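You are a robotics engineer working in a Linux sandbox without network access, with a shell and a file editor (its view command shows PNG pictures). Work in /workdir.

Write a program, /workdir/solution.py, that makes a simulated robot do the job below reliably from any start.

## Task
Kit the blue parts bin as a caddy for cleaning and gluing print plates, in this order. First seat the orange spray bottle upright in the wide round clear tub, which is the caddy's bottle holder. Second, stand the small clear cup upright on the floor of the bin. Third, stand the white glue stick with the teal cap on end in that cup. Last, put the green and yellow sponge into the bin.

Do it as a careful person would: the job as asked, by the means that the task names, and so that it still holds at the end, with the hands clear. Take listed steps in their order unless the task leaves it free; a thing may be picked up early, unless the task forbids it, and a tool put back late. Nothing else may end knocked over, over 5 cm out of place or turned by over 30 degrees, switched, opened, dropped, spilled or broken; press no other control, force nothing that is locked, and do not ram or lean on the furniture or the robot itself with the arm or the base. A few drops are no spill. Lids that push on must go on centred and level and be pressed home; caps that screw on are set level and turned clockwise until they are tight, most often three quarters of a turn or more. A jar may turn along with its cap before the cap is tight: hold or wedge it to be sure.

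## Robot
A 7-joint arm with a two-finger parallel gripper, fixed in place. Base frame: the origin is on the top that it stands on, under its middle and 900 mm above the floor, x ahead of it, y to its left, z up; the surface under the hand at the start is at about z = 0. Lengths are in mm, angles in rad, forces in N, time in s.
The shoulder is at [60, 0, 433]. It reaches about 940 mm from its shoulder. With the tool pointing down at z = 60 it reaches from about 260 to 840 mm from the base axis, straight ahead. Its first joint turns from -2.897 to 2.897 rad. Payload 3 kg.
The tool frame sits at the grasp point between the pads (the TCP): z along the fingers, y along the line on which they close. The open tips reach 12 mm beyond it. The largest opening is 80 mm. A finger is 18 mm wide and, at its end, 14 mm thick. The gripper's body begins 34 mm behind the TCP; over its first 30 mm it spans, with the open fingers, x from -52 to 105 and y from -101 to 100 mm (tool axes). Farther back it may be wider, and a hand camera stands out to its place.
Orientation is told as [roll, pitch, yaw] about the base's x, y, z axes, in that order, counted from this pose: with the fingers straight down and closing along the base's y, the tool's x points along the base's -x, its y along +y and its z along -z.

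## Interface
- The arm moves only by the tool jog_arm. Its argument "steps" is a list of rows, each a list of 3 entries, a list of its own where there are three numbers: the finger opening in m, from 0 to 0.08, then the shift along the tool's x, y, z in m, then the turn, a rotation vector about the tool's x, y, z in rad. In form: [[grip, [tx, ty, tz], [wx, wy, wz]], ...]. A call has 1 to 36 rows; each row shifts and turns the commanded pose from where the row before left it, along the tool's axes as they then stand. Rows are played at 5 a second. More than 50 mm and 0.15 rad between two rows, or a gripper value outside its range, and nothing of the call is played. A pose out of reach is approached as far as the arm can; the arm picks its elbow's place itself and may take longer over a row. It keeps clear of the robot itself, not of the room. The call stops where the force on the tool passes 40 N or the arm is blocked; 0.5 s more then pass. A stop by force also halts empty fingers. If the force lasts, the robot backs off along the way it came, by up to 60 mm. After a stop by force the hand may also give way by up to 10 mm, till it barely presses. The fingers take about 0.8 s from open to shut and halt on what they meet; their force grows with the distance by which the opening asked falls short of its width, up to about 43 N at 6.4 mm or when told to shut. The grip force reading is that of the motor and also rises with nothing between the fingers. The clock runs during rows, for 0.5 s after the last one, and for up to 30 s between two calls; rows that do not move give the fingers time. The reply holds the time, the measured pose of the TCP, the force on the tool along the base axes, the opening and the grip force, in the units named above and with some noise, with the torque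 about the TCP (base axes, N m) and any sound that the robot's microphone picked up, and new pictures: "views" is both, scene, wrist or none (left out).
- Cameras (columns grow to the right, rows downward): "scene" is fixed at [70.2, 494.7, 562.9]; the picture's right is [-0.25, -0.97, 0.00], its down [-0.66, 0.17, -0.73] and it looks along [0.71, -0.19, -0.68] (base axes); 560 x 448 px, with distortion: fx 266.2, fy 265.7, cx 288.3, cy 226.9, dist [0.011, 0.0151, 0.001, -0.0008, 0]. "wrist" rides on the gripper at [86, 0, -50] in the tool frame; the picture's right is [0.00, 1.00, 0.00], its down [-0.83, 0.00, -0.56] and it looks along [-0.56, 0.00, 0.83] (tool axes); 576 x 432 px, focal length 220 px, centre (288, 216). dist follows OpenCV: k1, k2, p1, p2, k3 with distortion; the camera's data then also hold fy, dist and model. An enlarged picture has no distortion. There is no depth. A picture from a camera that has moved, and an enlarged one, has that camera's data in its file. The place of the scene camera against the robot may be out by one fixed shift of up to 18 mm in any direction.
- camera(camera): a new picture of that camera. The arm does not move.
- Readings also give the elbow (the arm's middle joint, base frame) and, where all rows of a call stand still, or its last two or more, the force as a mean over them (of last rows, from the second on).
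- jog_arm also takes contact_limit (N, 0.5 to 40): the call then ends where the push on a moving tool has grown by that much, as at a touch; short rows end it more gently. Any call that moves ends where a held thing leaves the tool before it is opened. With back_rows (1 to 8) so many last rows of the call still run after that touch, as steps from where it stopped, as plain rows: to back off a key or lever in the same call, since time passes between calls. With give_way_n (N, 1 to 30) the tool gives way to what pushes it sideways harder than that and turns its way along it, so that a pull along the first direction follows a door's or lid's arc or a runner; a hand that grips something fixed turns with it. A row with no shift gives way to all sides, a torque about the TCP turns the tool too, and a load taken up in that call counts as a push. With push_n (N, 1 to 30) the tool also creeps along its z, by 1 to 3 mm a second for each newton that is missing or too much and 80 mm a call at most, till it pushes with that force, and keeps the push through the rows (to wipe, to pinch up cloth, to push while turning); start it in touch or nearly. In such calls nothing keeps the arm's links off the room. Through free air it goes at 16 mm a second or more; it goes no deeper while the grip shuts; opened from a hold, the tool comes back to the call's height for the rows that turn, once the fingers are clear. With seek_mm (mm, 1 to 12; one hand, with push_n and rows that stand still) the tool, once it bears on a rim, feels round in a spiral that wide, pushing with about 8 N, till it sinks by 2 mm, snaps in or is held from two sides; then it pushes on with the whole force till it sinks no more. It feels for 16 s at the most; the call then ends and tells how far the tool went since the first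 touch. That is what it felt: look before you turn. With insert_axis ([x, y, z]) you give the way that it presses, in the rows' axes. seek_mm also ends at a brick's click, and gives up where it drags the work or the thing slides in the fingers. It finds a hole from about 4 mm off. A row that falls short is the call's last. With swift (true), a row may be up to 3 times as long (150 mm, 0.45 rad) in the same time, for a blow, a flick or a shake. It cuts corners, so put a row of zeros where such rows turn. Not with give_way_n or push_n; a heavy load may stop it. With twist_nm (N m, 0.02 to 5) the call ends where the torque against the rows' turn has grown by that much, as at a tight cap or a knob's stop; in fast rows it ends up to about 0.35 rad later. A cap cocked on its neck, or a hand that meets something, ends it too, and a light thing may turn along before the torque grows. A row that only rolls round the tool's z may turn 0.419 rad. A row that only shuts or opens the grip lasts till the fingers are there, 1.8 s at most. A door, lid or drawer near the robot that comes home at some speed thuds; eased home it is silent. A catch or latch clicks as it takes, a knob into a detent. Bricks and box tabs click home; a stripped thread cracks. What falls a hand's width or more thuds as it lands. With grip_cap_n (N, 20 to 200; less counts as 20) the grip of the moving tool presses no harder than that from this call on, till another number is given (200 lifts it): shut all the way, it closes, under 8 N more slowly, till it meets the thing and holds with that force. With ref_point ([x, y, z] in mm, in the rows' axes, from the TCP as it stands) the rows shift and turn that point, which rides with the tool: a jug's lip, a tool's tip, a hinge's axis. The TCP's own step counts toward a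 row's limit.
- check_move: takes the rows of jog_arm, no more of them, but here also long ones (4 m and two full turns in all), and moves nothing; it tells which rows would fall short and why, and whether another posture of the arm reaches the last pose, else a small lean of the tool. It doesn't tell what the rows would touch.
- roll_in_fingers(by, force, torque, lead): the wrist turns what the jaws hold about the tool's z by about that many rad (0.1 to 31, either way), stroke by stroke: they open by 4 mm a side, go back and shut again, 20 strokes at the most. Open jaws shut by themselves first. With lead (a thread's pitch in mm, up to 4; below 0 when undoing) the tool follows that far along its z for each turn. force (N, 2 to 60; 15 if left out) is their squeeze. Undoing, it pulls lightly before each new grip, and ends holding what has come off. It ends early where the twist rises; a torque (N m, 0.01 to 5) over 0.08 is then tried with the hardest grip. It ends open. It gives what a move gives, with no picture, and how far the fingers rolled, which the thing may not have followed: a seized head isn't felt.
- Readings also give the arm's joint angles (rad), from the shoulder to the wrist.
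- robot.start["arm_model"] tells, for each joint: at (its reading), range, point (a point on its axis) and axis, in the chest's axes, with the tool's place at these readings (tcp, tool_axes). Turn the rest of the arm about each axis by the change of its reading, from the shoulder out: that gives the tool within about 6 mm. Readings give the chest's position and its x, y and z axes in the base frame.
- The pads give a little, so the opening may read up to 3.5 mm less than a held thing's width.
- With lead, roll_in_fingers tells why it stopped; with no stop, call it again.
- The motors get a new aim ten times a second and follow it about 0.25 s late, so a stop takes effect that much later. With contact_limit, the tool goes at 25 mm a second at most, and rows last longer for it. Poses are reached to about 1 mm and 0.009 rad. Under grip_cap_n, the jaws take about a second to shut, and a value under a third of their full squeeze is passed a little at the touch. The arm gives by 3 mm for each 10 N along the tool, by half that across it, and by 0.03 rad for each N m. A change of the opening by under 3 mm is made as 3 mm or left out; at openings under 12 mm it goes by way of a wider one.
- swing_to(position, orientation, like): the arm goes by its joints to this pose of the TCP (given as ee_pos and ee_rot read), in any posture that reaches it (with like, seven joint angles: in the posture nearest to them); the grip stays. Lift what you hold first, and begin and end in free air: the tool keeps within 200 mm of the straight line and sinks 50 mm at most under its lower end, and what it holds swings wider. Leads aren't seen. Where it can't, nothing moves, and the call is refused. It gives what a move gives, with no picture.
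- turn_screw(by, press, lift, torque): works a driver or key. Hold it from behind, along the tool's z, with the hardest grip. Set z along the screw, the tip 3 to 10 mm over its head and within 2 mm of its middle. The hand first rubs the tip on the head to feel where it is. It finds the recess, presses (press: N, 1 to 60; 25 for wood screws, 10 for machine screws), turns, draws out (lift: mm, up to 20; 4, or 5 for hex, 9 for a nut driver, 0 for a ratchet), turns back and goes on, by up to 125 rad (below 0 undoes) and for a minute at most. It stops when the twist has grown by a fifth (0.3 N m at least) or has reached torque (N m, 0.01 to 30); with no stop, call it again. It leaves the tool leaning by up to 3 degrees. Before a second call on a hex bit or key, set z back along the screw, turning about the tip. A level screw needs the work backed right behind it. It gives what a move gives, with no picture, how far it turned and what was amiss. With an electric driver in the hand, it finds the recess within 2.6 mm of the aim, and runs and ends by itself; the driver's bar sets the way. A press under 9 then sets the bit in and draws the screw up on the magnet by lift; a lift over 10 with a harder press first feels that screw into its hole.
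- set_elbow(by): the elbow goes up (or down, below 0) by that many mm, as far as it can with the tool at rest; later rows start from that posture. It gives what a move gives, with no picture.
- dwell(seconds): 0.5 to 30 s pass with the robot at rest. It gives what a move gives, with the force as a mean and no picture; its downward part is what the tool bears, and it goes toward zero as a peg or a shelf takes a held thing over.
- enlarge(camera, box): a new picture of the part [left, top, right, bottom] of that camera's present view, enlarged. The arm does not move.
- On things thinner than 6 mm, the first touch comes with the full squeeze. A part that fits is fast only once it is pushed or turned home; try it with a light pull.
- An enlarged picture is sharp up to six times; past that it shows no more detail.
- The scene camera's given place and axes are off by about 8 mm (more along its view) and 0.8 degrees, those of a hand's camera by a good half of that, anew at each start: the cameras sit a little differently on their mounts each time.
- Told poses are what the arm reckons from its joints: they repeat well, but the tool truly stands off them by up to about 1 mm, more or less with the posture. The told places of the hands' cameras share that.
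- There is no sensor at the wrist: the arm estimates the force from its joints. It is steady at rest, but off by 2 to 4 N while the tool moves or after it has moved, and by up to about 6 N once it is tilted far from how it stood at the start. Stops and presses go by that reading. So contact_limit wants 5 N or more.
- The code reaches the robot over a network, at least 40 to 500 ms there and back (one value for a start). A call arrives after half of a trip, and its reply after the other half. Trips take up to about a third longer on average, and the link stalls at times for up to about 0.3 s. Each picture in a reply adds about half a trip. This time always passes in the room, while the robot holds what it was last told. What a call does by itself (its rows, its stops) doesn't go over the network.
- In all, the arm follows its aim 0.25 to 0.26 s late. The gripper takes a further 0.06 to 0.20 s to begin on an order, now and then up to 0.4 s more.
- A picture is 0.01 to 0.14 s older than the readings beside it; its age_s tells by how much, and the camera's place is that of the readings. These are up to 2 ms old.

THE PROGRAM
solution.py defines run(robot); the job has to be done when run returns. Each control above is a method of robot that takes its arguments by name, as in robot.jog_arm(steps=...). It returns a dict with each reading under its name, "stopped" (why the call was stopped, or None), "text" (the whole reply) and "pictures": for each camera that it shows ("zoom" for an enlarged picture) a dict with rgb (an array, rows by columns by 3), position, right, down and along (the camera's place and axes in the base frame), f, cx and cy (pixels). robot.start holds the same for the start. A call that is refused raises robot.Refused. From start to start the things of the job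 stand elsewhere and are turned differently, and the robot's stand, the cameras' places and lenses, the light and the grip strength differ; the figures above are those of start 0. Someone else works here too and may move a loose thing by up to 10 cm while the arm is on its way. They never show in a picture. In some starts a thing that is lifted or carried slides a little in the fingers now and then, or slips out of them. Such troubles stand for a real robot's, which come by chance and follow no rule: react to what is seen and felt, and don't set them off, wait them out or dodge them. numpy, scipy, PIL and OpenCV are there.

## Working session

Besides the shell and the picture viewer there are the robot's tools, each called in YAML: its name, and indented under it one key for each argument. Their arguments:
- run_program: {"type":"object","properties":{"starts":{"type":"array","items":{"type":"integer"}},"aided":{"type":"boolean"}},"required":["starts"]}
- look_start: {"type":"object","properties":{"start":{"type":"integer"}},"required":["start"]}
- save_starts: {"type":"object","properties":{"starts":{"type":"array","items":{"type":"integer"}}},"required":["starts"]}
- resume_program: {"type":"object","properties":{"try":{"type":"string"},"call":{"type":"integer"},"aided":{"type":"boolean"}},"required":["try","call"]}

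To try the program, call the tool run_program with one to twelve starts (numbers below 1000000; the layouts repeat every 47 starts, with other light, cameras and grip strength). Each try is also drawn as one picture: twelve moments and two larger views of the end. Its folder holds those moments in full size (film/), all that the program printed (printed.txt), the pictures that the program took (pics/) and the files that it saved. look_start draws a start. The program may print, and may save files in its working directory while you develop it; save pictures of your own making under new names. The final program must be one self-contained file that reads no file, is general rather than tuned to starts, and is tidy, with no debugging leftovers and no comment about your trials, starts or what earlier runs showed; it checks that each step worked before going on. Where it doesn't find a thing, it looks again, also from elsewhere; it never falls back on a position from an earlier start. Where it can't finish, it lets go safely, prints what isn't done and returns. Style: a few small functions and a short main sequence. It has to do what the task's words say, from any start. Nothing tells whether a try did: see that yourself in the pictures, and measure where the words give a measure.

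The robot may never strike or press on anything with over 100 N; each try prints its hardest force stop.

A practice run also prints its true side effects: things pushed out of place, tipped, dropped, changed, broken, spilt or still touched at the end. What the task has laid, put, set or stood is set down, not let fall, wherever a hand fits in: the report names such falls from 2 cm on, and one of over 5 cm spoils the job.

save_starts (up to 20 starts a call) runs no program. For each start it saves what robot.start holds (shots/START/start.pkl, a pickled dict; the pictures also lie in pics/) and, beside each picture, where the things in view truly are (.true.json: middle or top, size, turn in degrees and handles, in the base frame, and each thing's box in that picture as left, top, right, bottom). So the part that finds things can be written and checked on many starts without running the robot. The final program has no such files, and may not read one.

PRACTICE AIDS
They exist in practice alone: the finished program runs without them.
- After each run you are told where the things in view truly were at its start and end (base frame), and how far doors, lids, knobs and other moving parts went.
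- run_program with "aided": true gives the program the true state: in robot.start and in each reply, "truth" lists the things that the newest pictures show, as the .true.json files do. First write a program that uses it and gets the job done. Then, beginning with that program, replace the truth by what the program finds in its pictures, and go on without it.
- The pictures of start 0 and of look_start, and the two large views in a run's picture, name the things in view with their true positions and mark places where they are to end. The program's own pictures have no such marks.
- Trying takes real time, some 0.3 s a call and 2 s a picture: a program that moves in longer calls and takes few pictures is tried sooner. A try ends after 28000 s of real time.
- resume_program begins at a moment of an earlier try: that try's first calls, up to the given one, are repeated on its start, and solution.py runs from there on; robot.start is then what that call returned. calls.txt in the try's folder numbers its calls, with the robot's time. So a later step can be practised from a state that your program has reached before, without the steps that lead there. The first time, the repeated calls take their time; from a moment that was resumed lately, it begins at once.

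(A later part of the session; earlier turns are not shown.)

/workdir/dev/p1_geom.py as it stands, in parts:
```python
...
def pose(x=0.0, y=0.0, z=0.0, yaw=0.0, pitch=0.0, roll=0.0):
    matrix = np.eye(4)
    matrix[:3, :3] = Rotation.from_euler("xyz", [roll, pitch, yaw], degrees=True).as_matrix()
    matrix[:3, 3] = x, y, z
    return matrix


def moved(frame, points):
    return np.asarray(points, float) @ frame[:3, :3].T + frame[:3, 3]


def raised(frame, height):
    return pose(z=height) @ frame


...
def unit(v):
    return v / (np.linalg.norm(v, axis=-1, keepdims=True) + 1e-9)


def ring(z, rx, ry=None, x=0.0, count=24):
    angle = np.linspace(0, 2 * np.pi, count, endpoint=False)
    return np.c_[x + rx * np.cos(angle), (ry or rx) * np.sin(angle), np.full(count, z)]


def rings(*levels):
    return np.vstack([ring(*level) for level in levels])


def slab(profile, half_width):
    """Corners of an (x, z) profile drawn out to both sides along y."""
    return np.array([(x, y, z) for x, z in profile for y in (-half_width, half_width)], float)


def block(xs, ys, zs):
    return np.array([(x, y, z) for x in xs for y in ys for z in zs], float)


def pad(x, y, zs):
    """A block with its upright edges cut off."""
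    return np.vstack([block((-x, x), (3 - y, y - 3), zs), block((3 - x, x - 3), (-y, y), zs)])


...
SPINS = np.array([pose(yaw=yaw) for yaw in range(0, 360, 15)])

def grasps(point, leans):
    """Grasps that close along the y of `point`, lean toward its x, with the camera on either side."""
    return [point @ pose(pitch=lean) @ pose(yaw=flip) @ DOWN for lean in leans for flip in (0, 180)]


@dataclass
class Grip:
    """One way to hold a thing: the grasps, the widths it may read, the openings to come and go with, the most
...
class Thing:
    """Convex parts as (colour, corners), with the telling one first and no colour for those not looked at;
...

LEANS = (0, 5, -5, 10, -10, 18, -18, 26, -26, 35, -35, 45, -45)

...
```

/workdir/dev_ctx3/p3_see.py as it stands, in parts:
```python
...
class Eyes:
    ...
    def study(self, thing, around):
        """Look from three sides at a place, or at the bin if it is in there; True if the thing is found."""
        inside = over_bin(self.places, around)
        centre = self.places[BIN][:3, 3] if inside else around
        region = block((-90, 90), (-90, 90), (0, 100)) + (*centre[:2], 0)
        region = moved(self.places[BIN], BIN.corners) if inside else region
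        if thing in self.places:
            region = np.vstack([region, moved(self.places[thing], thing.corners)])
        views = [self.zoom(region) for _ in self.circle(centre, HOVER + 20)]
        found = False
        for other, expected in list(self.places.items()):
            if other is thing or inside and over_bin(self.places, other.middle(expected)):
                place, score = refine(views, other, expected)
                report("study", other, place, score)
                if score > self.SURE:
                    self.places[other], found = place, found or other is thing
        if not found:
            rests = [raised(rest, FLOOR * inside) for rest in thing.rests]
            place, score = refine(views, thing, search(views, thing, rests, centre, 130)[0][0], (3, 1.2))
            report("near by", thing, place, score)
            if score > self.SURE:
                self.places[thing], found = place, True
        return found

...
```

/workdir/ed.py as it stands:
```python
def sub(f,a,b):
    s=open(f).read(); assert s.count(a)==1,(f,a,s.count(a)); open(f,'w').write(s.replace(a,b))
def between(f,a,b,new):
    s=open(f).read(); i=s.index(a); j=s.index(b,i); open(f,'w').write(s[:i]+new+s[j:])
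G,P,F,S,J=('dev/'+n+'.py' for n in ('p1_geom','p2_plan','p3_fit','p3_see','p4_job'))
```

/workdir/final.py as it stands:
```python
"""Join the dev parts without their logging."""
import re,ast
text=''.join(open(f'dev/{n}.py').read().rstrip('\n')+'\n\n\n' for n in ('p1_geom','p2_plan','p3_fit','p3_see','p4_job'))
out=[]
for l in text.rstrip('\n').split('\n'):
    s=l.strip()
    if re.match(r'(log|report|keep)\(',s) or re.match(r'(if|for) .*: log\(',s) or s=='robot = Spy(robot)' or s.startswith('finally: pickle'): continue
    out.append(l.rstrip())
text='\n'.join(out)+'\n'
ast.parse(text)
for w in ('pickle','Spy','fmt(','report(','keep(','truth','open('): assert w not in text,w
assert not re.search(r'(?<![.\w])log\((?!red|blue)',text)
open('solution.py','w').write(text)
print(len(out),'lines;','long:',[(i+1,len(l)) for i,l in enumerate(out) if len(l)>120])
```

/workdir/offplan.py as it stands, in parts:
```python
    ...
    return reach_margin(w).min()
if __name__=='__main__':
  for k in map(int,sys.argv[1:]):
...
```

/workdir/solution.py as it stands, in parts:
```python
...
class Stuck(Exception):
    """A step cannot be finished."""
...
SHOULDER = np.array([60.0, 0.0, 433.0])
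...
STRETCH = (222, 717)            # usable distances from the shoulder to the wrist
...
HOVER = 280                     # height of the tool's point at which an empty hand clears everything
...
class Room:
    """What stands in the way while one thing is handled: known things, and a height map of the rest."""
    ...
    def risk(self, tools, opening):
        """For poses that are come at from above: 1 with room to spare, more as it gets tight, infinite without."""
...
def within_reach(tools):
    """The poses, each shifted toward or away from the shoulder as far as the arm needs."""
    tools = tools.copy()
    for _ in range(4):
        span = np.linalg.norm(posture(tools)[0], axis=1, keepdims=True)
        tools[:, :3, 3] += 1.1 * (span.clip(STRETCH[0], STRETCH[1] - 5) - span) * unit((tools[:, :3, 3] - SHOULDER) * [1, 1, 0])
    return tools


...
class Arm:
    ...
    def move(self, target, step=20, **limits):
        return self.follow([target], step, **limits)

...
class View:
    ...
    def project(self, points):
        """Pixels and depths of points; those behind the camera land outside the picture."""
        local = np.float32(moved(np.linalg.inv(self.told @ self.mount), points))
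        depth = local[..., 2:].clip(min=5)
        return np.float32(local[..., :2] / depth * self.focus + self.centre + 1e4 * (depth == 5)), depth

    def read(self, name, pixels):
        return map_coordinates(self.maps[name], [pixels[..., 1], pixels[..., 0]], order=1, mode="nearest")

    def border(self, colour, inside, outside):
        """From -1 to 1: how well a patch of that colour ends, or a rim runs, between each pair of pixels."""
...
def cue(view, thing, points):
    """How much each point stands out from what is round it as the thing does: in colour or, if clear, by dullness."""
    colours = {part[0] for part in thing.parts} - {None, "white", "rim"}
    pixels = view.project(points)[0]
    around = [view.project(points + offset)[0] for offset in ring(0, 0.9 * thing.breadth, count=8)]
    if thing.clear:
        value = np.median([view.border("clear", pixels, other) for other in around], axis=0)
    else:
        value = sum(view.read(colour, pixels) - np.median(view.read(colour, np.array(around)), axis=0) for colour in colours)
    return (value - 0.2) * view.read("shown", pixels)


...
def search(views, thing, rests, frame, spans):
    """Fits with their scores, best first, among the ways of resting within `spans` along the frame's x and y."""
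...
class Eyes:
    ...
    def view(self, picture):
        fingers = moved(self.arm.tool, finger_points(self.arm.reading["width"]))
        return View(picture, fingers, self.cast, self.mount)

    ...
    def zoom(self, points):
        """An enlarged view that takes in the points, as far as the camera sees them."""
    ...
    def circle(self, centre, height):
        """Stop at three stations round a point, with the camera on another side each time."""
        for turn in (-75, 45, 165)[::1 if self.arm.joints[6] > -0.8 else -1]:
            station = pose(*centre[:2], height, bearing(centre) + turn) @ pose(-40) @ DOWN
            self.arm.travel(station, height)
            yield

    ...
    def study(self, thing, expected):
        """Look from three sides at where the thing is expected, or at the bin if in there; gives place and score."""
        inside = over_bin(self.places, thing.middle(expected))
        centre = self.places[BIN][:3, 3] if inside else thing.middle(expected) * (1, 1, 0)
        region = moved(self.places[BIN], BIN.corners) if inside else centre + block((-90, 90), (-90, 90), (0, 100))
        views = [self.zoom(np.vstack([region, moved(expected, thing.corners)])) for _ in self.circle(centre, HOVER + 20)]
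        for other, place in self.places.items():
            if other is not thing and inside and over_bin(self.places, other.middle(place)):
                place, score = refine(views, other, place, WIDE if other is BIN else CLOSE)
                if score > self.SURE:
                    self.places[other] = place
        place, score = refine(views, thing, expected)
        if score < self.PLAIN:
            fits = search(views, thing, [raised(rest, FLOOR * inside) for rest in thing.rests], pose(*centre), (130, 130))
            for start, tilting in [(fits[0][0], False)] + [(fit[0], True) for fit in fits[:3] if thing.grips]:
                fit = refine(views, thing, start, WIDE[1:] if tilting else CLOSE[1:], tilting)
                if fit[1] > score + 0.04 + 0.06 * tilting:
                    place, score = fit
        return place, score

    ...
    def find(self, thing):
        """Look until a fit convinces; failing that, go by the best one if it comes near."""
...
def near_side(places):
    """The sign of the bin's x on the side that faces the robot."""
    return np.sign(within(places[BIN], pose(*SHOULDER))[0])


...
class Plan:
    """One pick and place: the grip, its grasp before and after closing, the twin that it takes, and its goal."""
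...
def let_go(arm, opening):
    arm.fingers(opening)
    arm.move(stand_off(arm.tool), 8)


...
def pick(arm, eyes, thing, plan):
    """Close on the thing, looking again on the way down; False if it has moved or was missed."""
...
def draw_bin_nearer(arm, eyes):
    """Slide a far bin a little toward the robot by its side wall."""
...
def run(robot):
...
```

```bash
cd /workdir && cp dev/*.py dev_ctx5/ && python - <<'E'
from ed import *
s=open(G).read(); i=s.index('LEANS = (0, 5')
s=s[:i]+'''SLIGHT, FAR = (0, 5, -5, 10, -10), (18, -18, 26, -26, 35, -35, 45, -45)     # leans of the hand
FLOOR = 4           # thickness of the floors of bin, tub and cup

BOTTLE = Thing(
    "spray bottle",
    parts=[("orange", rings((0, 40, 25), (80, 41, 25.5), (134, 14))),                               # body
           ("white", np.vstack([slab([(-20, 186), (-20, 219), (43, 222), (43, 202)], 12),           # head
                                slab([(-40, 185), (-32, 212), (-22, 221), (43, 224)], 8)])),
           ("orange", block((43, 55), (-7.5, 7.5), (203, 217))),                                    # nozzle
           (None, rings((135, 14), (152, 17), (175, 17))),                                          # neck
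           (None, slab([(32, 192), (42, 192), (48, 170), (46, 150), (41, 150)], 6))],               # trigger
    grips=[Grip(grasps(pose(z=200), SLIGHT) + grasps(pose(z=205), FAR[:4]) + grasps(pose(z=212), (35, -35))
                + grasps(pose(x=-14, z=208), (-35, -45, -55)) + grasps(pose(x=-26, z=204), (-60, -70)),
                widths=(19, 30), opening=64, parting=44, force=200),
           Grip(grasps(pose(z=139, yaw=90), (75, -75, 90, -90)),
                widths=(22, 40), opening=52, parting=52, force=200)],
    rests=[pose(), pose(z=26, roll=90), pose(z=26, roll=-90)])

CUP = Thing(
    "cup",
    parts=[("clear", rings((0, 28), (85, 36.3))), ("rim", ring(85, 35.2))],
    grips=[Grip(grasps(pose(y=34.5, z=76), SLIGHT) + grasps(pose(y=34.5, z=80), FAR),
                widths=(1, 9), opening=30, parting=8),
           Grip(grasps(pose(x=6, z=60), (75, 90, 105)), widths=(45, 74), opening=80, parting=80),
           Grip([grasp for y, z in ((45, 72), (55, 68), (65, 65)) for grasp in grasps(pose(y=y, z=z, roll=-31))],
                widths=(1, 9), opening=80, parting=8, settled=3 * grasps(pose(y=34.5, z=76)))],
    twins=SPINS, rests=[pose(), pose(z=28, pitch=-84.4)])

GLUE = Thing(
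    "glue stick",
    parts=[("teal", rings((62, 12.3), (96, 12.3))), ("white", rings((0, 12), (62, 12)))],
    grips=[Grip(grasps(pose(z=87), SLIGHT + FAR) + grasps(pose(x=6, z=80), (55, 65, 75, 90, 105)),
                widths=(19, 28), opening=56, parting=30, force=25),
           Grip(grasps(pose(x=6, z=50), (60, 75, 90, 115)) + grasps(pose(x=6, z=15), (90, 115)),
                widths=(19, 28), opening=44, parting=44, force=25)],
    twins=SPINS, rests=[pose(), pose(z=12, pitch=-90)])

SPONGE = Thing(
    "sponge",
    parts=[("yellow", pad(45, 31, (-17, 8))), ("green", pad(45, 31, (8, 16)))],
    grips=[Grip(grasps(pose(x=30, z=7), (0, 10, 20, 30)) + grasps(pose(x=8, z=7), (0, 25, -25)),
                widths=(38, 66), opening=70, parting=80, force=200, closed=40),
           Grip([grasp for y in (0, -17, 17)
                 for grasp in grasps(pose(39, y, pitch=90) @ pose(yaw=90), SLIGHT + (-45, 45))],
                widths=(15, 38), opening=60, parting=46, force=200, closed=17)],
    twins=np.array([pose(yaw=yaw, roll=roll) for yaw in (0, 180) for roll in (0, 180)]),
    rests=[pose(z=48, pitch=-90), pose(z=16.5), pose(z=16.5, roll=180), pose(z=32, roll=90)])

TUB = Thing("tub", parts=[("clear", rings((0, 51), (83, 56))), ("rim", ring(82, 55))], twins=SPINS)

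BIN = Thing(
    "bin",
    parts=[("blue", np.vstack([block((-71, 71), (-112, 112), (0,)), block((-75.5, 75.5), (-117.5, 117.5), (125,))])),
           (None, block((-72, 72), (-114, 114), (0, 125)))],
    grips=[Grip([grasp for x in (-73.5, 73.5) for y in (-85, -55, -25) for grasp in grasps(pose(x, y, 117, yaw=90))],
                widths=(1, 9), opening=26, parting=26, force=30)])
'''
open(G,'w').write(s)
sub(G,'def grasps(point, leans):','def grasps(point, leans=(0,)):')
sub(P,'''        tools[:, :3, 3] += 1.1 * (span.clip(STRETCH[0], STRETCH[1] - 5) - span) * unit((tools[:, :3, 3] - SHOULDER) * [1, 1, 0])
''','''        outward = unit((tools[:, :3, 3] - SHOULDER) * [1, 1, 0])
        tools[:, :3, 3] += 1.1 * (span.clip(STRETCH[0], STRETCH[1] - 5) - span) * outward
''')
between(F,'    colours = {part[0] for part in thing.parts}','    return (value - 0.2)','''    pixels = view.project(points)[0]
    around = np.array([view.project(points + offset)[0] for offset in ring(0, 0.9 * thing.breadth, count=8)])
    if thing.clear:
        value = np.median([view.border("clear", pixels, other) for other in around], axis=0)
    else:
        value = sum(view.read(colour, pixels) - np.median(view.read(colour, around), axis=0)
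                    for colour in {part[0] for part in thing.parts} - {None, "white"})
''')
sub(S,'''        views = [self.zoom(np.vstack([region, moved(expected, thing.corners)])) for _ in self.circle(centre, HOVER + 20)]
''','''        region = np.vstack([region, moved(expected, thing.corners)])
        views = [self.zoom(region) for _ in self.circle(centre, HOVER + 20)]
''')
sub(S,'''            fits = search(views, thing, [raised(rest, FLOOR * inside) for rest in thing.rests], pose(*centre), (130, 130))
''','''            rests = [raised(rest, FLOOR * inside) for rest in thing.rests]
            fits = search(views, thing, rests, pose(*centre), (130, 130))
''')
E
python final.py; python - <<'E'
import numpy as np
a={};b={}
exec(open('/workdir/dev_ctx5/p1_geom.py').read().replace('@dataclass','@dataclass'),a.update(__name__='__main__') or a)
exec(open('/workdir/dev/p1_geom.py').read(),b.update(__name__='__main__') or b)
for n in 'BOTTLE CUP GLUE SPONGE TUB BIN'.split():
    x,y=a[n],b[n]; ok=np.allclose(x.corners,y.corners) and np.allclose(x.twins,y.twins) and np.allclose(x.rests,y.rests) and len(x.grips)==len(y.grips)
    for g,h in zip(x.grips,y.grips):
        ok&=np.allclose(g.grasps,h.grasps) and (g.widths,g.opening,g.parting,g.force,g.closed)==(h.widths,h.opening,h.parting,h.force,h.closed) and (g.settled is None or np.allclose(g.settled,h.settled))
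    print(n,ok)
E
sed -n '/^# -* the job/,$p' solution.py
```

```text
1125 lines; long: []
BOTTLE True
CUP True
GLUE True
SPONGE True
TUB True
BIN True
# ---------------------------------------------------------------- the job

def let_go(arm, opening):
    arm.fingers(opening)
    arm.move(stand_off(arm.tool), 8)


def lower_load(arm, most):
    """Lower whatever is held, straight down, till it touches."""
    if arm.holding:
        arm.move(raised(arm.tool, -most), 3, contact_limit=8)


def pick(arm, eyes, thing, plan):
    """Close on the thing, looking again on the way down; False if it has moved or was missed."""
    def grasp():
        return eyes.places[thing] @ plan.twin @ plan.grasp

    arm.opening = plan.grip.opening
    if not (arm.travel(raised(stand_off(grasp()), 50)) and eyes.confirm(thing)
            and arm.move(stand_off(grasp())) and eyes.confirm(thing) and arm.move(stand_off(grasp()))):
        return False
    if arm.move(grasp(), 10, contact_limit=9):
        arm.fingers(plan.grip.closed, plan.grip)
        if arm.holding:
            return True
    else:
        eyes.note_snag()
    let_go(arm, plan.grip.opening)
    return False


def lift(arm, eyes, thing, plan):
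    """Lift the gripped thing off the bench; False if it slides far in the fingers or out of them."""
    place = arm.tool @ np.linalg.inv(plan.twin @ plan.held)
    before, _ = eyes.sag(thing, place)
    if not (arm.move(raised(arm.tool, CARRY_GAP), 8) and arm.holding):
        return False
    after, score = eyes.sag(thing, raised(place, CARRY_GAP))
    askew = 8 * (thing is CUP)      # held by its rim it hangs aslant, which looks like sag
    return after - before < 10 + askew or score < Eyes.SURE


def set_down(arm, room, thing, plan, goal, slack=0):
    """Carry the thing to the goal and lower it till it touches, or as far as the hand has room."""
    tool = goal @ plan.held
    heights = np.arange(-3, slack + 1.0)
    gaps = clearance(np.array([raised(tool, height) for height in heights]), plan.grip.parting, room.points)
    short = heights[np.argmax(gaps >= min(1.5, gaps.max()))]
    load = moved(np.linalg.inv(plan.held), cloud(thing.corners))
    if not (arm.carry(tool, load, room.relief) and arm.move(raised(tool, CARRY_GAP + short), 10, contact_limit=14)):
        return False
    arm.move(raised(tool, short), 3, contact_limit=8)
    return arm.holding


def shove_tub(arm, eyes, shove):
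    """Slide the tub along the bin's floor with the bottle that is held in it."""
    start = raised(arm.tool, 5)
    arm.follow([start, pose(*(shove + 9 * unit(shove))) @ start, pose(*shove) @ start], 5)
    arm.move(raised(arm.tool, -8), 4, contact_limit=8)
    eyes.places[TUB] = pose(*shove) @ eyes.places[TUB]


def deliver(arm, eyes, step, plan):
    """Take the gripped thing to the plan's goal, or else back to where it came from, and let go."""
    thing, room = step.thing, Room(eyes, step.thing)
    left = eyes.places[thing] @ plan.twin
    shove = tub_shove(eyes.places) * (thing is BOTTLE and plan.final)
    blocked = False
    if not lift(arm, eyes, thing, plan):
        lower_load(arm, CARRY_GAP)
    elif set_down(arm, room, thing, plan, pose(*-shove) @ plan.goal, step.slack * plan.final):
        left = plan.goal
        if shove.any():
            shove_tub(arm, eyes, shove)
    else:
        blocked = arm.holding
        if blocked:
            eyes.note_snag()
        if not (blocked and set_down(arm, room, thing, plan, left)):
            left = thing.settled(arm.tool @ np.linalg.inv(plan.held))
            lower_load(arm, arm.tool[2, 3])
    let_go(arm, plan.grip.parting)
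    eyes.places[thing] = left @ np.linalg.inv(plan.twin)
    if blocked:
        eyes.find(TUB)      # looks the whole bin over again


def carry_out(arm, eyes, step):
    thing = step.thing
    for _ in range(9):
        if step.done(eyes.places):
            return
        plan = make_plan(step, eyes)
        if plan and pick(arm, eyes, thing, plan):
            deliver(arm, eyes, step, plan)
        eyes.find(thing)
    if not step.done(eyes.places):
        raise Stuck(f"the {thing.name} did not get to its place")


def draw_bin_nearer(arm, eyes):
    """Slide a far bin a little toward the robot by its side wall."""
    grip, room = BIN.grips[0], Room(eyes, BIN)
    grasp = grip.grasps[room.risk(eyes.places[BIN] @ np.array(grip.grasps), grip.opening).argmin()]
    if pick(arm, eyes, BIN, Plan(grip, grasp, grasp, pose())):
        slide = pose(*(eyes.places[BIN][:3, :3] @ [6 * near_side(eyes.places), -45, 0]))
        arm.move(slide @ arm.tool, 4)
        let_go(arm, grip.parting)
        for thing in (BIN, TUB):
            eyes.places[thing] = slide @ eyes.places[thing]
    eyes.find(TUB)


def run(robot):
    arm = Arm(robot)
    eyes = Eyes(arm)
    finished = []
    try:
        eyes.survey()
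        if bin_is_far(eyes.places):
            draw_bin_nearer(arm, eyes)
        for step in STEPS:
            carry_out(arm, eyes, step)
            finished.append(step)
    except (Stuck, robot.Refused) as why:
        if arm.grip:
            lower_load(arm, arm.tool[2, 3])
            let_go(arm, arm.grip.parting)
        print("Stopped:", why)
    for step in STEPS:
        if step not in finished or not step.done(eyes.places):
            print("Not done:", step.words)
```

```bash
cd /workdir && python - <<'E'
from ed import *
between(J,'def draw_bin_nearer','def run(','''def draw_bin_nearer(arm, eyes):
    """Slide a far bin a little toward the robot by its side wall."""
    grip = BIN.grips[0]
    for _ in range(3):
        risks = Room(eyes, BIN).risk(eyes.places[BIN] @ np.array(grip.grasps), grip.opening)
        grasp = grip.grasps[risks.argmin()]
        if pick(arm, eyes, BIN, Plan(grip, grasp, grasp, pose())):
            break
        eyes.find(TUB)
    else:
        raise Stuck("the bin is out of reach and cannot be drawn nearer")
    slide = pose(*(eyes.places[BIN][:3, :3] @ [6 * near_side(eyes.places), -45, 0]))
    arm.move(slide @ arm.tool, 4)
    let_go(arm, grip.parting)
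    for thing in (BIN, TUB):
        eyes.places[thing] = slide @ eyes.places[thing]
    eyes.find(TUB)


''')
E
python final.py && python -m py_compile solution.py && mkdir -p dev_ctx6 && cp dev/*.py dev_ctx6/ && cp solution.py dev_ctx6/solution_v1.py
```

```text
1131 lines; long: []
```

run_program:
  starts: [1001,1002,1003,1004,1005,1006]

```text
start 1001: the program ran to its end; ended at 695 s after 328 calls; force stops 0; side effects: none; picture: runs/030_start1001/film.png
truly, at the start (base frame, mm): alcohol spray bottle middle [739.0, 60.0, 112.0], turned -126.0 degrees; sample tub middle [600.0, -300.0, 45.0], turned 180.0 degrees; rinsing cup middle [535.0, -41.0, 43.0], turned 18.0 degrees; sample bin top [650.0, -300.0, 4.0], turned -90.0 degrees; glue stick middle [268.0, 26.0, 49.0], turned 10.0 degrees; sponge middle [401.0, -80.0, 16.0]; parts bin middle [650.0, -300.0, 63.0], turned -90.0 degrees; kitchen scale middle [190.0, -275.0, 9.0], turned 180.0 degrees; squirrel figurine middle [316.0, -349.0, 28.0], turned 130.0 degrees; kitchen scale tare button middle [135.0, -189.0, 19.0], slid to -0.0 (shut 0.0, open 2.0); plastic scraper middle [312.0, -225.0, 6.0], turned 180.0 degrees; toy sailboat middle [64.0, -337.0, 24.0], turned -170.0 degrees; cracked print middle [63.0, -260.0, 14.0], turned 160.0 degrees; filament spool middle [180.0, -520.0, 34.0], turned -160.0 degrees; sanding block middle [380.0, -220.0, 15.0], turned -92.0 degrees; cracked print middle [63.0, -181.0, 17.0], turned -165.0 degrees
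truly, at the end (base frame, mm): alcohol spray bottle middle [603.0, -289.0, 120.0], turned -120.0 degrees; sample tub middle [600.0, -300.0, 45.0], turned 180.0 degrees; rinsing cup middle [717.0, -273.0, 47.0], turned 8.0 degrees; sample bin top [650.0, -300.0, 4.0], turned -90.0 degrees; glue stick middle [716.0, -273.0, 57.0], turned 34.0 degrees; sponge middle [694.0, -332.0, 52.0]; parts bin middle [650.0, -300.0, 63.0], turned -90.0 degrees; small spray bottle trigger middle [618.0, -262.0, 188.0], turned to -0.0 degrees (shut 0.0, open 20.0); penguin figurine middle [689.0, -169.0, 27.0], turned -160.0 degrees; gnome figurine middle [745.0, -172.0, 37.0], turned 165.0 degrees; fox figurine middle [629.0, -168.0, 25.0], turned 170.0 degrees; chick figurine middle [580.0, -172.0, 20.0], turned -150.0 degrees; owl figurine middle [799.0, -168.0, 30.0], turned -170.0 degrees; printed box lid middle [450.0, -330.0, 11.0], turned 180.0 degrees; scrap tin middle [490.0, -445.0, 30.0], turned 180.0 degrees; sanding block middle [380.0, -220.0, 15.0], turned -92.0 degrees
truly, parts that move: kitchen scale tare button slides from 0 (shut) to 2 (open) mm: -0 at the start, -0 to -0 on the way, -0 at the end; small spray bottle trigger turns from 0 (shut) to 20 (open) degrees: -0 at the start, -0 to -0 on the way, -0 at the end; green gear turns from 0 (shut) to 360 (open) degrees: -0 at the start, -0 to -0 on the way, -0 at the end; green sun gear turns from 0 (shut) to 360 (open) degrees: 0 at the start, 0 to 0 on the way, 0 at the end

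start 1002: the program ran to its end; ended at 854 s after 371 calls; force stops 0; side effects: none; picture: runs/030_start1002/film.png
truly, at the start (base frame, mm): alcohol spray bottle middle [448.0, -440.0, 112.0], turned 26.0 degrees; sample tub middle [283.0, -707.0, 45.0], turned 135.0 degrees; rinsing cup middle [588.0, -672.0, 43.0], turned -138.0 degrees; sample bin top [318.0, -742.0, 4.0], turned -135.0 degrees; glue stick middle [237.0, -190.0, 49.0], turned 79.0 degrees; sponge middle [276.0, -559.0, 16.0]; parts bin middle [318.0, -742.0, 63.0], turned -135.0 degrees; small spray bottle trigger middle [421.0, -454.0, 180.0], turned to -0.0 degrees (shut 0.0, open 20.0)
truly, at the end (base frame, mm): alcohol spray bottle middle [244.0, -674.0, 120.0], turned 15.0 degrees; sample tub middle [254.0, -676.0, 45.0], turned 137.0 degrees; rinsing cup middle [370.0, -737.0, 47.0], turned 42.0 degrees; sample bin top [291.0, -708.0, 4.0], turned -135.0 degrees; glue stick middle [370.0, -738.0, 57.0], turned -76.0 degrees; sponge middle [299.0, -761.0, 52.0]; parts bin middle [291.0, -708.0, 63.0], turned -135.0 degrees; fox figurine middle [397.0, -634.0, 25.0], turned 125.0 degrees; chick figurine middle [359.0, -602.0, 20.0], turned 165.0 degrees; penguin figurine middle [438.0, -677.0, 27.0], turned 155.0 degrees; gnome figurine middle [476.0, -719.0, 37.0], turned 120.0 degrees; owl figurine middle [517.0, -755.0, 30.0], turned 145.0 degrees; printed box lid middle [146.0, -613.0, 11.0], turned 135.0 degrees; print offcut middle [120.0, -723.0, 9.0], turned 135.0 degrees; scrap tin middle [103.0, -732.0, 30.0], turned 135.0 degrees; print offcut middle [103.0, -732.0, 9.0], turned 141.0 degrees
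truly, parts that move: small spray bottle trigger turns from 0 (shut) to 20 (open) degrees: -0 at the start, -0 to -0 on the way, -0 at the end; kitchen scale tare button slides from 0 (shut) to 2 (open) mm: -0 at the start, -0 to -0 on the way, -0 at the end; green gear turns from 0 (shut) to 360 (open) degrees: -0 at the start, -0 to -0 on the way, -0 at the end; green gear turns from 0 (shut) to 360 (open) degrees: -0 at the start, -0 to -0 on the way, -0 at the end; green gear turns from 0 (shut) to 360 (open) degrees: -0 at the start, -0 to -0 on the way, -0 at the end; green sun gear turns from 0 (shut) to 360 (open) degrees: 0 at the start, 0 to 0 on the way, 0 at the end; green planet carrier turns from 0 (shut) to 360 (open) degrees: 0 at the start, 0 to 0 on the way, 0 at the end; green gear turns from 0 (shut) to 360 (open) degrees: -0 at the start, -0 to -0 on the way, -0 at the end

start 1003: the program ran to its end; ended at 599 s after 227 calls; force stops 0; side effects: none; picture: runs/030_start1003/film.png
truly, at the start (base frame, mm): alcohol spray bottle middle [284.0, 241.0, 112.0], turned -144.0 degrees; sample tub middle [707.0, 283.0, 45.0], turned -135.0 degrees; rinsing cup middle [665.0, 568.0, 43.0], turned -126.0 degrees; sample bin top [742.0, 318.0, 4.0], turned -45.0 degrees; glue stick middle [311.0, 170.0, 49.0], turned -50.0 degrees; sponge middle [559.0, 276.0, 16.0]; parts bin middle [742.0, 318.0, 63.0], turned -45.0 degrees; small spray bottle trigger middle [309.0, 259.0, 180.0], turned to -0.0 degrees (shut 0.0, open 20.0); sanding block middle [495.0, 184.0, 15.0], turned -47.0 degrees; plastic scraper middle [450.0, 132.0, 6.0], turned -135.0 degrees; printed box lid middle [622.0, 156.0, 11.0], turned -135.0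 degrees; squirrel figurine middle [541.0, 48.0, 28.0], turned 175.0 degrees; chick figurine middle [602.0, 359.0, 20.0], turned -105.0 degrees; kitchen scale middle [400.0, 11.0, 9.0], turned -135.0 degrees; fox figurine middle [634.0, 397.0, 25.0], turned -145.0 degrees; kitchen scale tare button middle [300.0, 33.0, 19.0], slid to -0.0 (shut 0.0, open 2.0)
truly, at the end (base frame, mm): alcohol spray bottle middle [707.0, 270.0, 120.0], turned 120.0 degrees; sample tub middle [707.0, 283.0, 45.0], turned -135.0 degrees; rinsing cup middle [768.0, 385.0, 47.0], turned -178.0 degrees; sample bin top [742.0, 318.0, 4.0], turned -45.0 degrees; glue stick middle [768.0, 382.0, 57.0], turned -139.0 degrees; sponge middle [795.0, 326.0, 52.0]; parts bin middle [742.0, 318.0, 63.0], turned -45.0 degrees; small spray bottle trigger middle [723.0, 244.0, 188.0], turned to -0.0 degrees (shut 0.0, open 20.0); penguin figurine middle [677.0, 438.0, 27.0], turned -115.0 degrees; fox figurine middle [634.0, 397.0, 25.0], turned -145.0 degrees; gnome figurine middle [719.0, 476.0, 37.0], turned -150.0 degrees; chick figurine middle [602.0, 359.0, 20.0], turned -105.0 degrees; owl figurine middle [755.0, 517.0, 30.0], turned -125.0 degrees; printed box lid middle [622.0, 156.0, 11.0], turned -135.0 degrees; scrap tin middle [732.0, 103.0, 30.0], turned -135.0 degrees; print offcut middle [741.0, 85.0, 9.0], turned -123.0 degrees
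truly, parts that move: small spray bottle trigger turns from 0 (shut) to 20 (open) degrees: -0 at the start, -0 to -0 on the way, -0 at the end; kitchen scale tare button slides from 0 (shut) to 2 (open) mm: -0 at the start, -0 to -0 on the way, -0 at the end; green sun gear turns from 0 (shut) to 360 (open) degrees: 0 at the start, 0 to 0 on the way, 0 at the end

start 1004: the program ran to its end; ended at 681 s after 316 calls; force stops 0; side effects: none; picture: runs/030_start1004/film.png
truly, at the start (base frame, mm): alcohol spray bottle middle [641.0, 100.0, 112.0], turned 27.0 degrees; sample tub middle [750.0, -250.0, 45.0], turned 180.0 degrees; rinsing cup middle [916.0, 82.0, 43.0], turned -34.0 degrees; glue stick middle [385.0, 62.0, 49.0], turned -9.0 degrees; sponge middle [446.0, -29.0, 16.0]; parts bin middle [800.0, -250.0, 63.0], turned -90.0 degrees; small spray bottle trigger middle [614.0, 86.0, 180.0], turned to -0.0 degrees (shut 0.0, open 20.0)
truly, at the end (base frame, mm): alcohol spray bottle middle [697.0, -248.0, 120.0], turned 60.0 degrees; sample tub middle [707.0, -246.0, 45.0], turned -178.0 degrees; rinsing cup middle [820.0, -215.0, 47.0], turned -106.0 degrees; sample bin top [755.0, -242.0, 4.0], turned -90.0 degrees; glue stick middle [821.0, -215.0, 57.0], turned -109.0 degrees; sponge middle [798.0, -270.0, 52.0]; parts bin middle [755.0, -242.0, 63.0], turned -90.0 degrees; small spray bottle trigger middle [682.0, -275.0, 188.0], turned to -0.0 degrees (shut 0.0, open 20.0); fox figurine middle [779.0, -118.0, 25.0], turned 170.0 degrees; chick figurine middle [730.0, -122.0, 20.0], turned -150.0 degrees; penguin figurine middle [839.0, -119.0, 27.0], turned -160.0 degrees; gnome figurine middle [895.0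, -122.0, 37.0], turned 165.0 degrees; printed box lid middle [585.0, -280.0, 11.0], turned -180.0 degrees; owl figurine middle [949.0, -118.0, 30.0], turned -170.0 degrees; scrap tin middle [640.0, -395.0, 30.0], turned 180.0 degrees; sanding block middle [530.0, -170.0, 15.0], turned -92.0 degrees
truly, parts that move: small spray bottle trigger turns from 0 (shut) to 20 (open) degrees: -0 at the start, -0 to -0 on the way, -0 at the end; kitchen scale tare button slides from 0 (shut) to 2 (open) mm: -0 at the start, -0 to -0 on the way, -0 at the end; green gear turns from 0 (shut) to 360 (open) degrees: -0 at the start, -0 to -0 on the way, -0 at the end; green sun gear turns from 0 (shut) to 360 (open) degrees: 0 at the start, 0 to 0 on the way, 0 at the end; green gear turns from 0 (shut) to 360 (open) degrees: -0 at the start, -0 to -0 on the way, -0 at the end; green gear turns from 0 (shut) to 360 (open) degrees: -0 at the start, -0 to -0 on the way, -0 at the end; green gear turns from 0 (shut) to 360 (open) degrees: -0 at the start, -0 to -0 on the way, -0 at the end; green gear turns from 0 (shut) to 360 (open) degrees: -0 at the start, -0 to -0 on the way, -0 at the end

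start 1005: the program ran to its end; ended at 503 s after 231 calls; force stops 0; side effects: none; picture: runs/030_start1005/film.png
truly, at the start (base frame, mm): alcohol spray bottle middle [487.0, 386.0, 112.0], turned 9.0 degrees; sample tub middle [672.0, 248.0, 45.0], turned -135.0 degrees; rinsing cup middle [520.0, 558.0, 43.0], turned 99.0 degrees; glue stick middle [275.0, 124.0, 49.0], turned -154.0 degrees; sponge middle [361.0, 287.0, 16.0]; parts bin middle [707.0, 283.0, 63.0], turned -45.0 degrees; small spray bottle trigger middle [457.0, 381.0, 180.0], turned to -0.0 degrees (shut 0.0, open 20.0)
truly, at the end (base frame, mm): alcohol spray bottle middle [663.0, 251.0, 120.0], turned -57.0 degrees; sample tub middle [672.0, 248.0, 45.0], turned -135.0 degrees; rinsing cup middle [737.0, 353.0, 47.0], turned 59.0 degrees; sample bin top [707.0, 283.0, 4.0], turned -45.0 degrees; glue stick middle [737.0, 355.0, 57.0], turned 80.0 degrees; sponge middle [761.0, 292.0, 52.0]; parts bin middle [707.0, 283.0, 63.0], turned -45.0 degrees; small spray bottle trigger middle [646.0, 277.0, 188.0], turned to -0.0 degrees (shut 0.0, open 20.0); penguin figurine middle [642.0, 403.0, 27.0], turned -115.0 degrees; fox figurine middle [599.0, 362.0, 25.0], turned -145.0 degrees; gnome figurine middle [683.0, 441.0, 37.0], turned -150.0 degrees; chick figurine middle [567.0, 324.0, 20.0], turned -105.0 degrees; owl figurine middle [719.0, 482.0, 30.0], turned -125.0 degrees; printed box lid middle [587.0, 120.0, 11.0], turned -135.0 degrees; scrap tin middle [696.0, 67.0, 30.0], turned -135.0 degrees; print offcut middle [706.0, 50.0, 9.0], turned -123.0 degrees
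truly, parts that move: small spray bottle trigger turns from 0 (shut) to 20 (open) degrees: -0 at the start, -0 to -0 on the way, -0 at the end; kitchen scale tare button slides from 0 (shut) to 2 (open) mm: -0 at the start, -0 to -0 on the way, -0 at the end

start 1006: the program ran to its end; ended at 497 s after 228 calls; force stops 0; side effects: none; picture: runs/030_start1006/film.png
truly, at the start (base frame, mm): alcohol spray bottle middle [335.0, 251.0, 112.0], turned -176.0 degrees; sample tub middle [672.0, 248.0, 45.0], turned -135.0 degrees; rinsing cup middle [506.0, 413.0, 43.0], turned -155.0 degrees; sample bin top [707.0, 283.0, 4.0], turned -45.0 degrees; glue stick middle [399.0, 457.0, 49.0], turned 148.0 degrees; sponge middle [523.0, 241.0, 16.0]; parts bin middle [707.0, 283.0, 63.0], turned -45.0 degrees; small spray bottle trigger middle [366.0, 253.0, 180.0], turned to -0.0 degrees (shut 0.0, open 20.0); sanding block middle [460.0, 149.0, 15.0], turned -47.0 degrees; chick figurine middle [567.0, 324.0, 20.0], turned -105.0 degrees; plastic scraper middle [415.0, 97.0, 6.0], turned -135.0 degrees
truly, at the end (base frame, mm): alcohol spray bottle middle [674.0, 238.0, 120.0], turned 120.0 degrees; sample tub middle [672.0, 248.0, 45.0], turned -135.0 degrees; rinsing cup middle [735.0, 353.0, 47.0], turned -148.0 degrees; sample bin top [707.0, 283.0, 4.0], turned -45.0 degrees; glue stick middle [738.0, 354.0, 57.0], turned 119.0 degrees; sponge middle [757.0, 295.0, 52.0]; parts bin middle [707.0, 283.0, 63.0], turned -45.0 degrees; small spray bottle trigger middle [689.0, 211.0, 188.0], turned to -0.0 degrees (shut 0.0, open 20.0); penguin figurine middle [642.0, 403.0, 27.0], turned -115.0 degrees; fox figurine middle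 [599.0, 362.0, 25.0], turned -145.0 degrees; gnome figurine middle [683.0, 441.0, 37.0], turned -150.0 degrees; chick figurine middle [567.0, 324.0, 20.0], turned -105.0 degrees; owl figurine middle [719.0, 482.0, 30.0], turned -125.0 degrees; printed box lid middle [587.0, 120.0, 11.0], turned -135.0 degrees; scrap tin middle [696.0, 67.0, 30.0], turned -135.0 degrees; print offcut middle [706.0, 50.0, 9.0], turned -123.0 degrees
truly, parts that move: small spray bottle trigger turns from 0 (shut) to 20 (open) degrees: -0 at the start, -0 to -0 on the way, -0 at the end; kitchen scale tare button slides from 0 (shut) to 2 (open) mm: -0 at the start, -0 to -0 on the way, -0 at the end
```

```bash
cd /workdir && ls && ls runs | tail -20 && cmp solution.py dev_ctx6/solution_v1.py && echo same
```

```text
__pycache__
arr.py
build.sh
cal.py
col.py
dev
dev_ctx2
dev_ctx3
dev_ctx4
dev_ctx5
dev_ctx6
dump.py
ed.py
feas.py
final.py
ld.py
lg.sh
light.npy
m.png
meas.py
mins.sh
mont.py
o1.txt
o2.txt
offplan.py
pics
runs
sh.sh
shots
slides.py
solution.py
start0
sv.py
t1.py
t10.py
t11.py
t12.py
t13.py
t14.py
t15.py
t16.py
t17.py
t18.py
t19.py
t2.py
t20.py
t21.py
t22.py
t23.py
t24.py
t25.py
t26.py
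t27.py
t28.py
t29.py
t3.py
t30.py
t31.py
t32.py
t33.py
t4.py
t5.py
t6.py
t7.py
t8.py
t9.py
v
v.png
022_start44
022_start46
028_start130
028_start160
028_start164
028_start174
028_start175
028_start196
029_start118
029_start122
029_start134
029_start136
029_start145
029_start184
030_start1001
030_start1002
030_start1003
030_start1004
030_start1005
030_start1006
same
```

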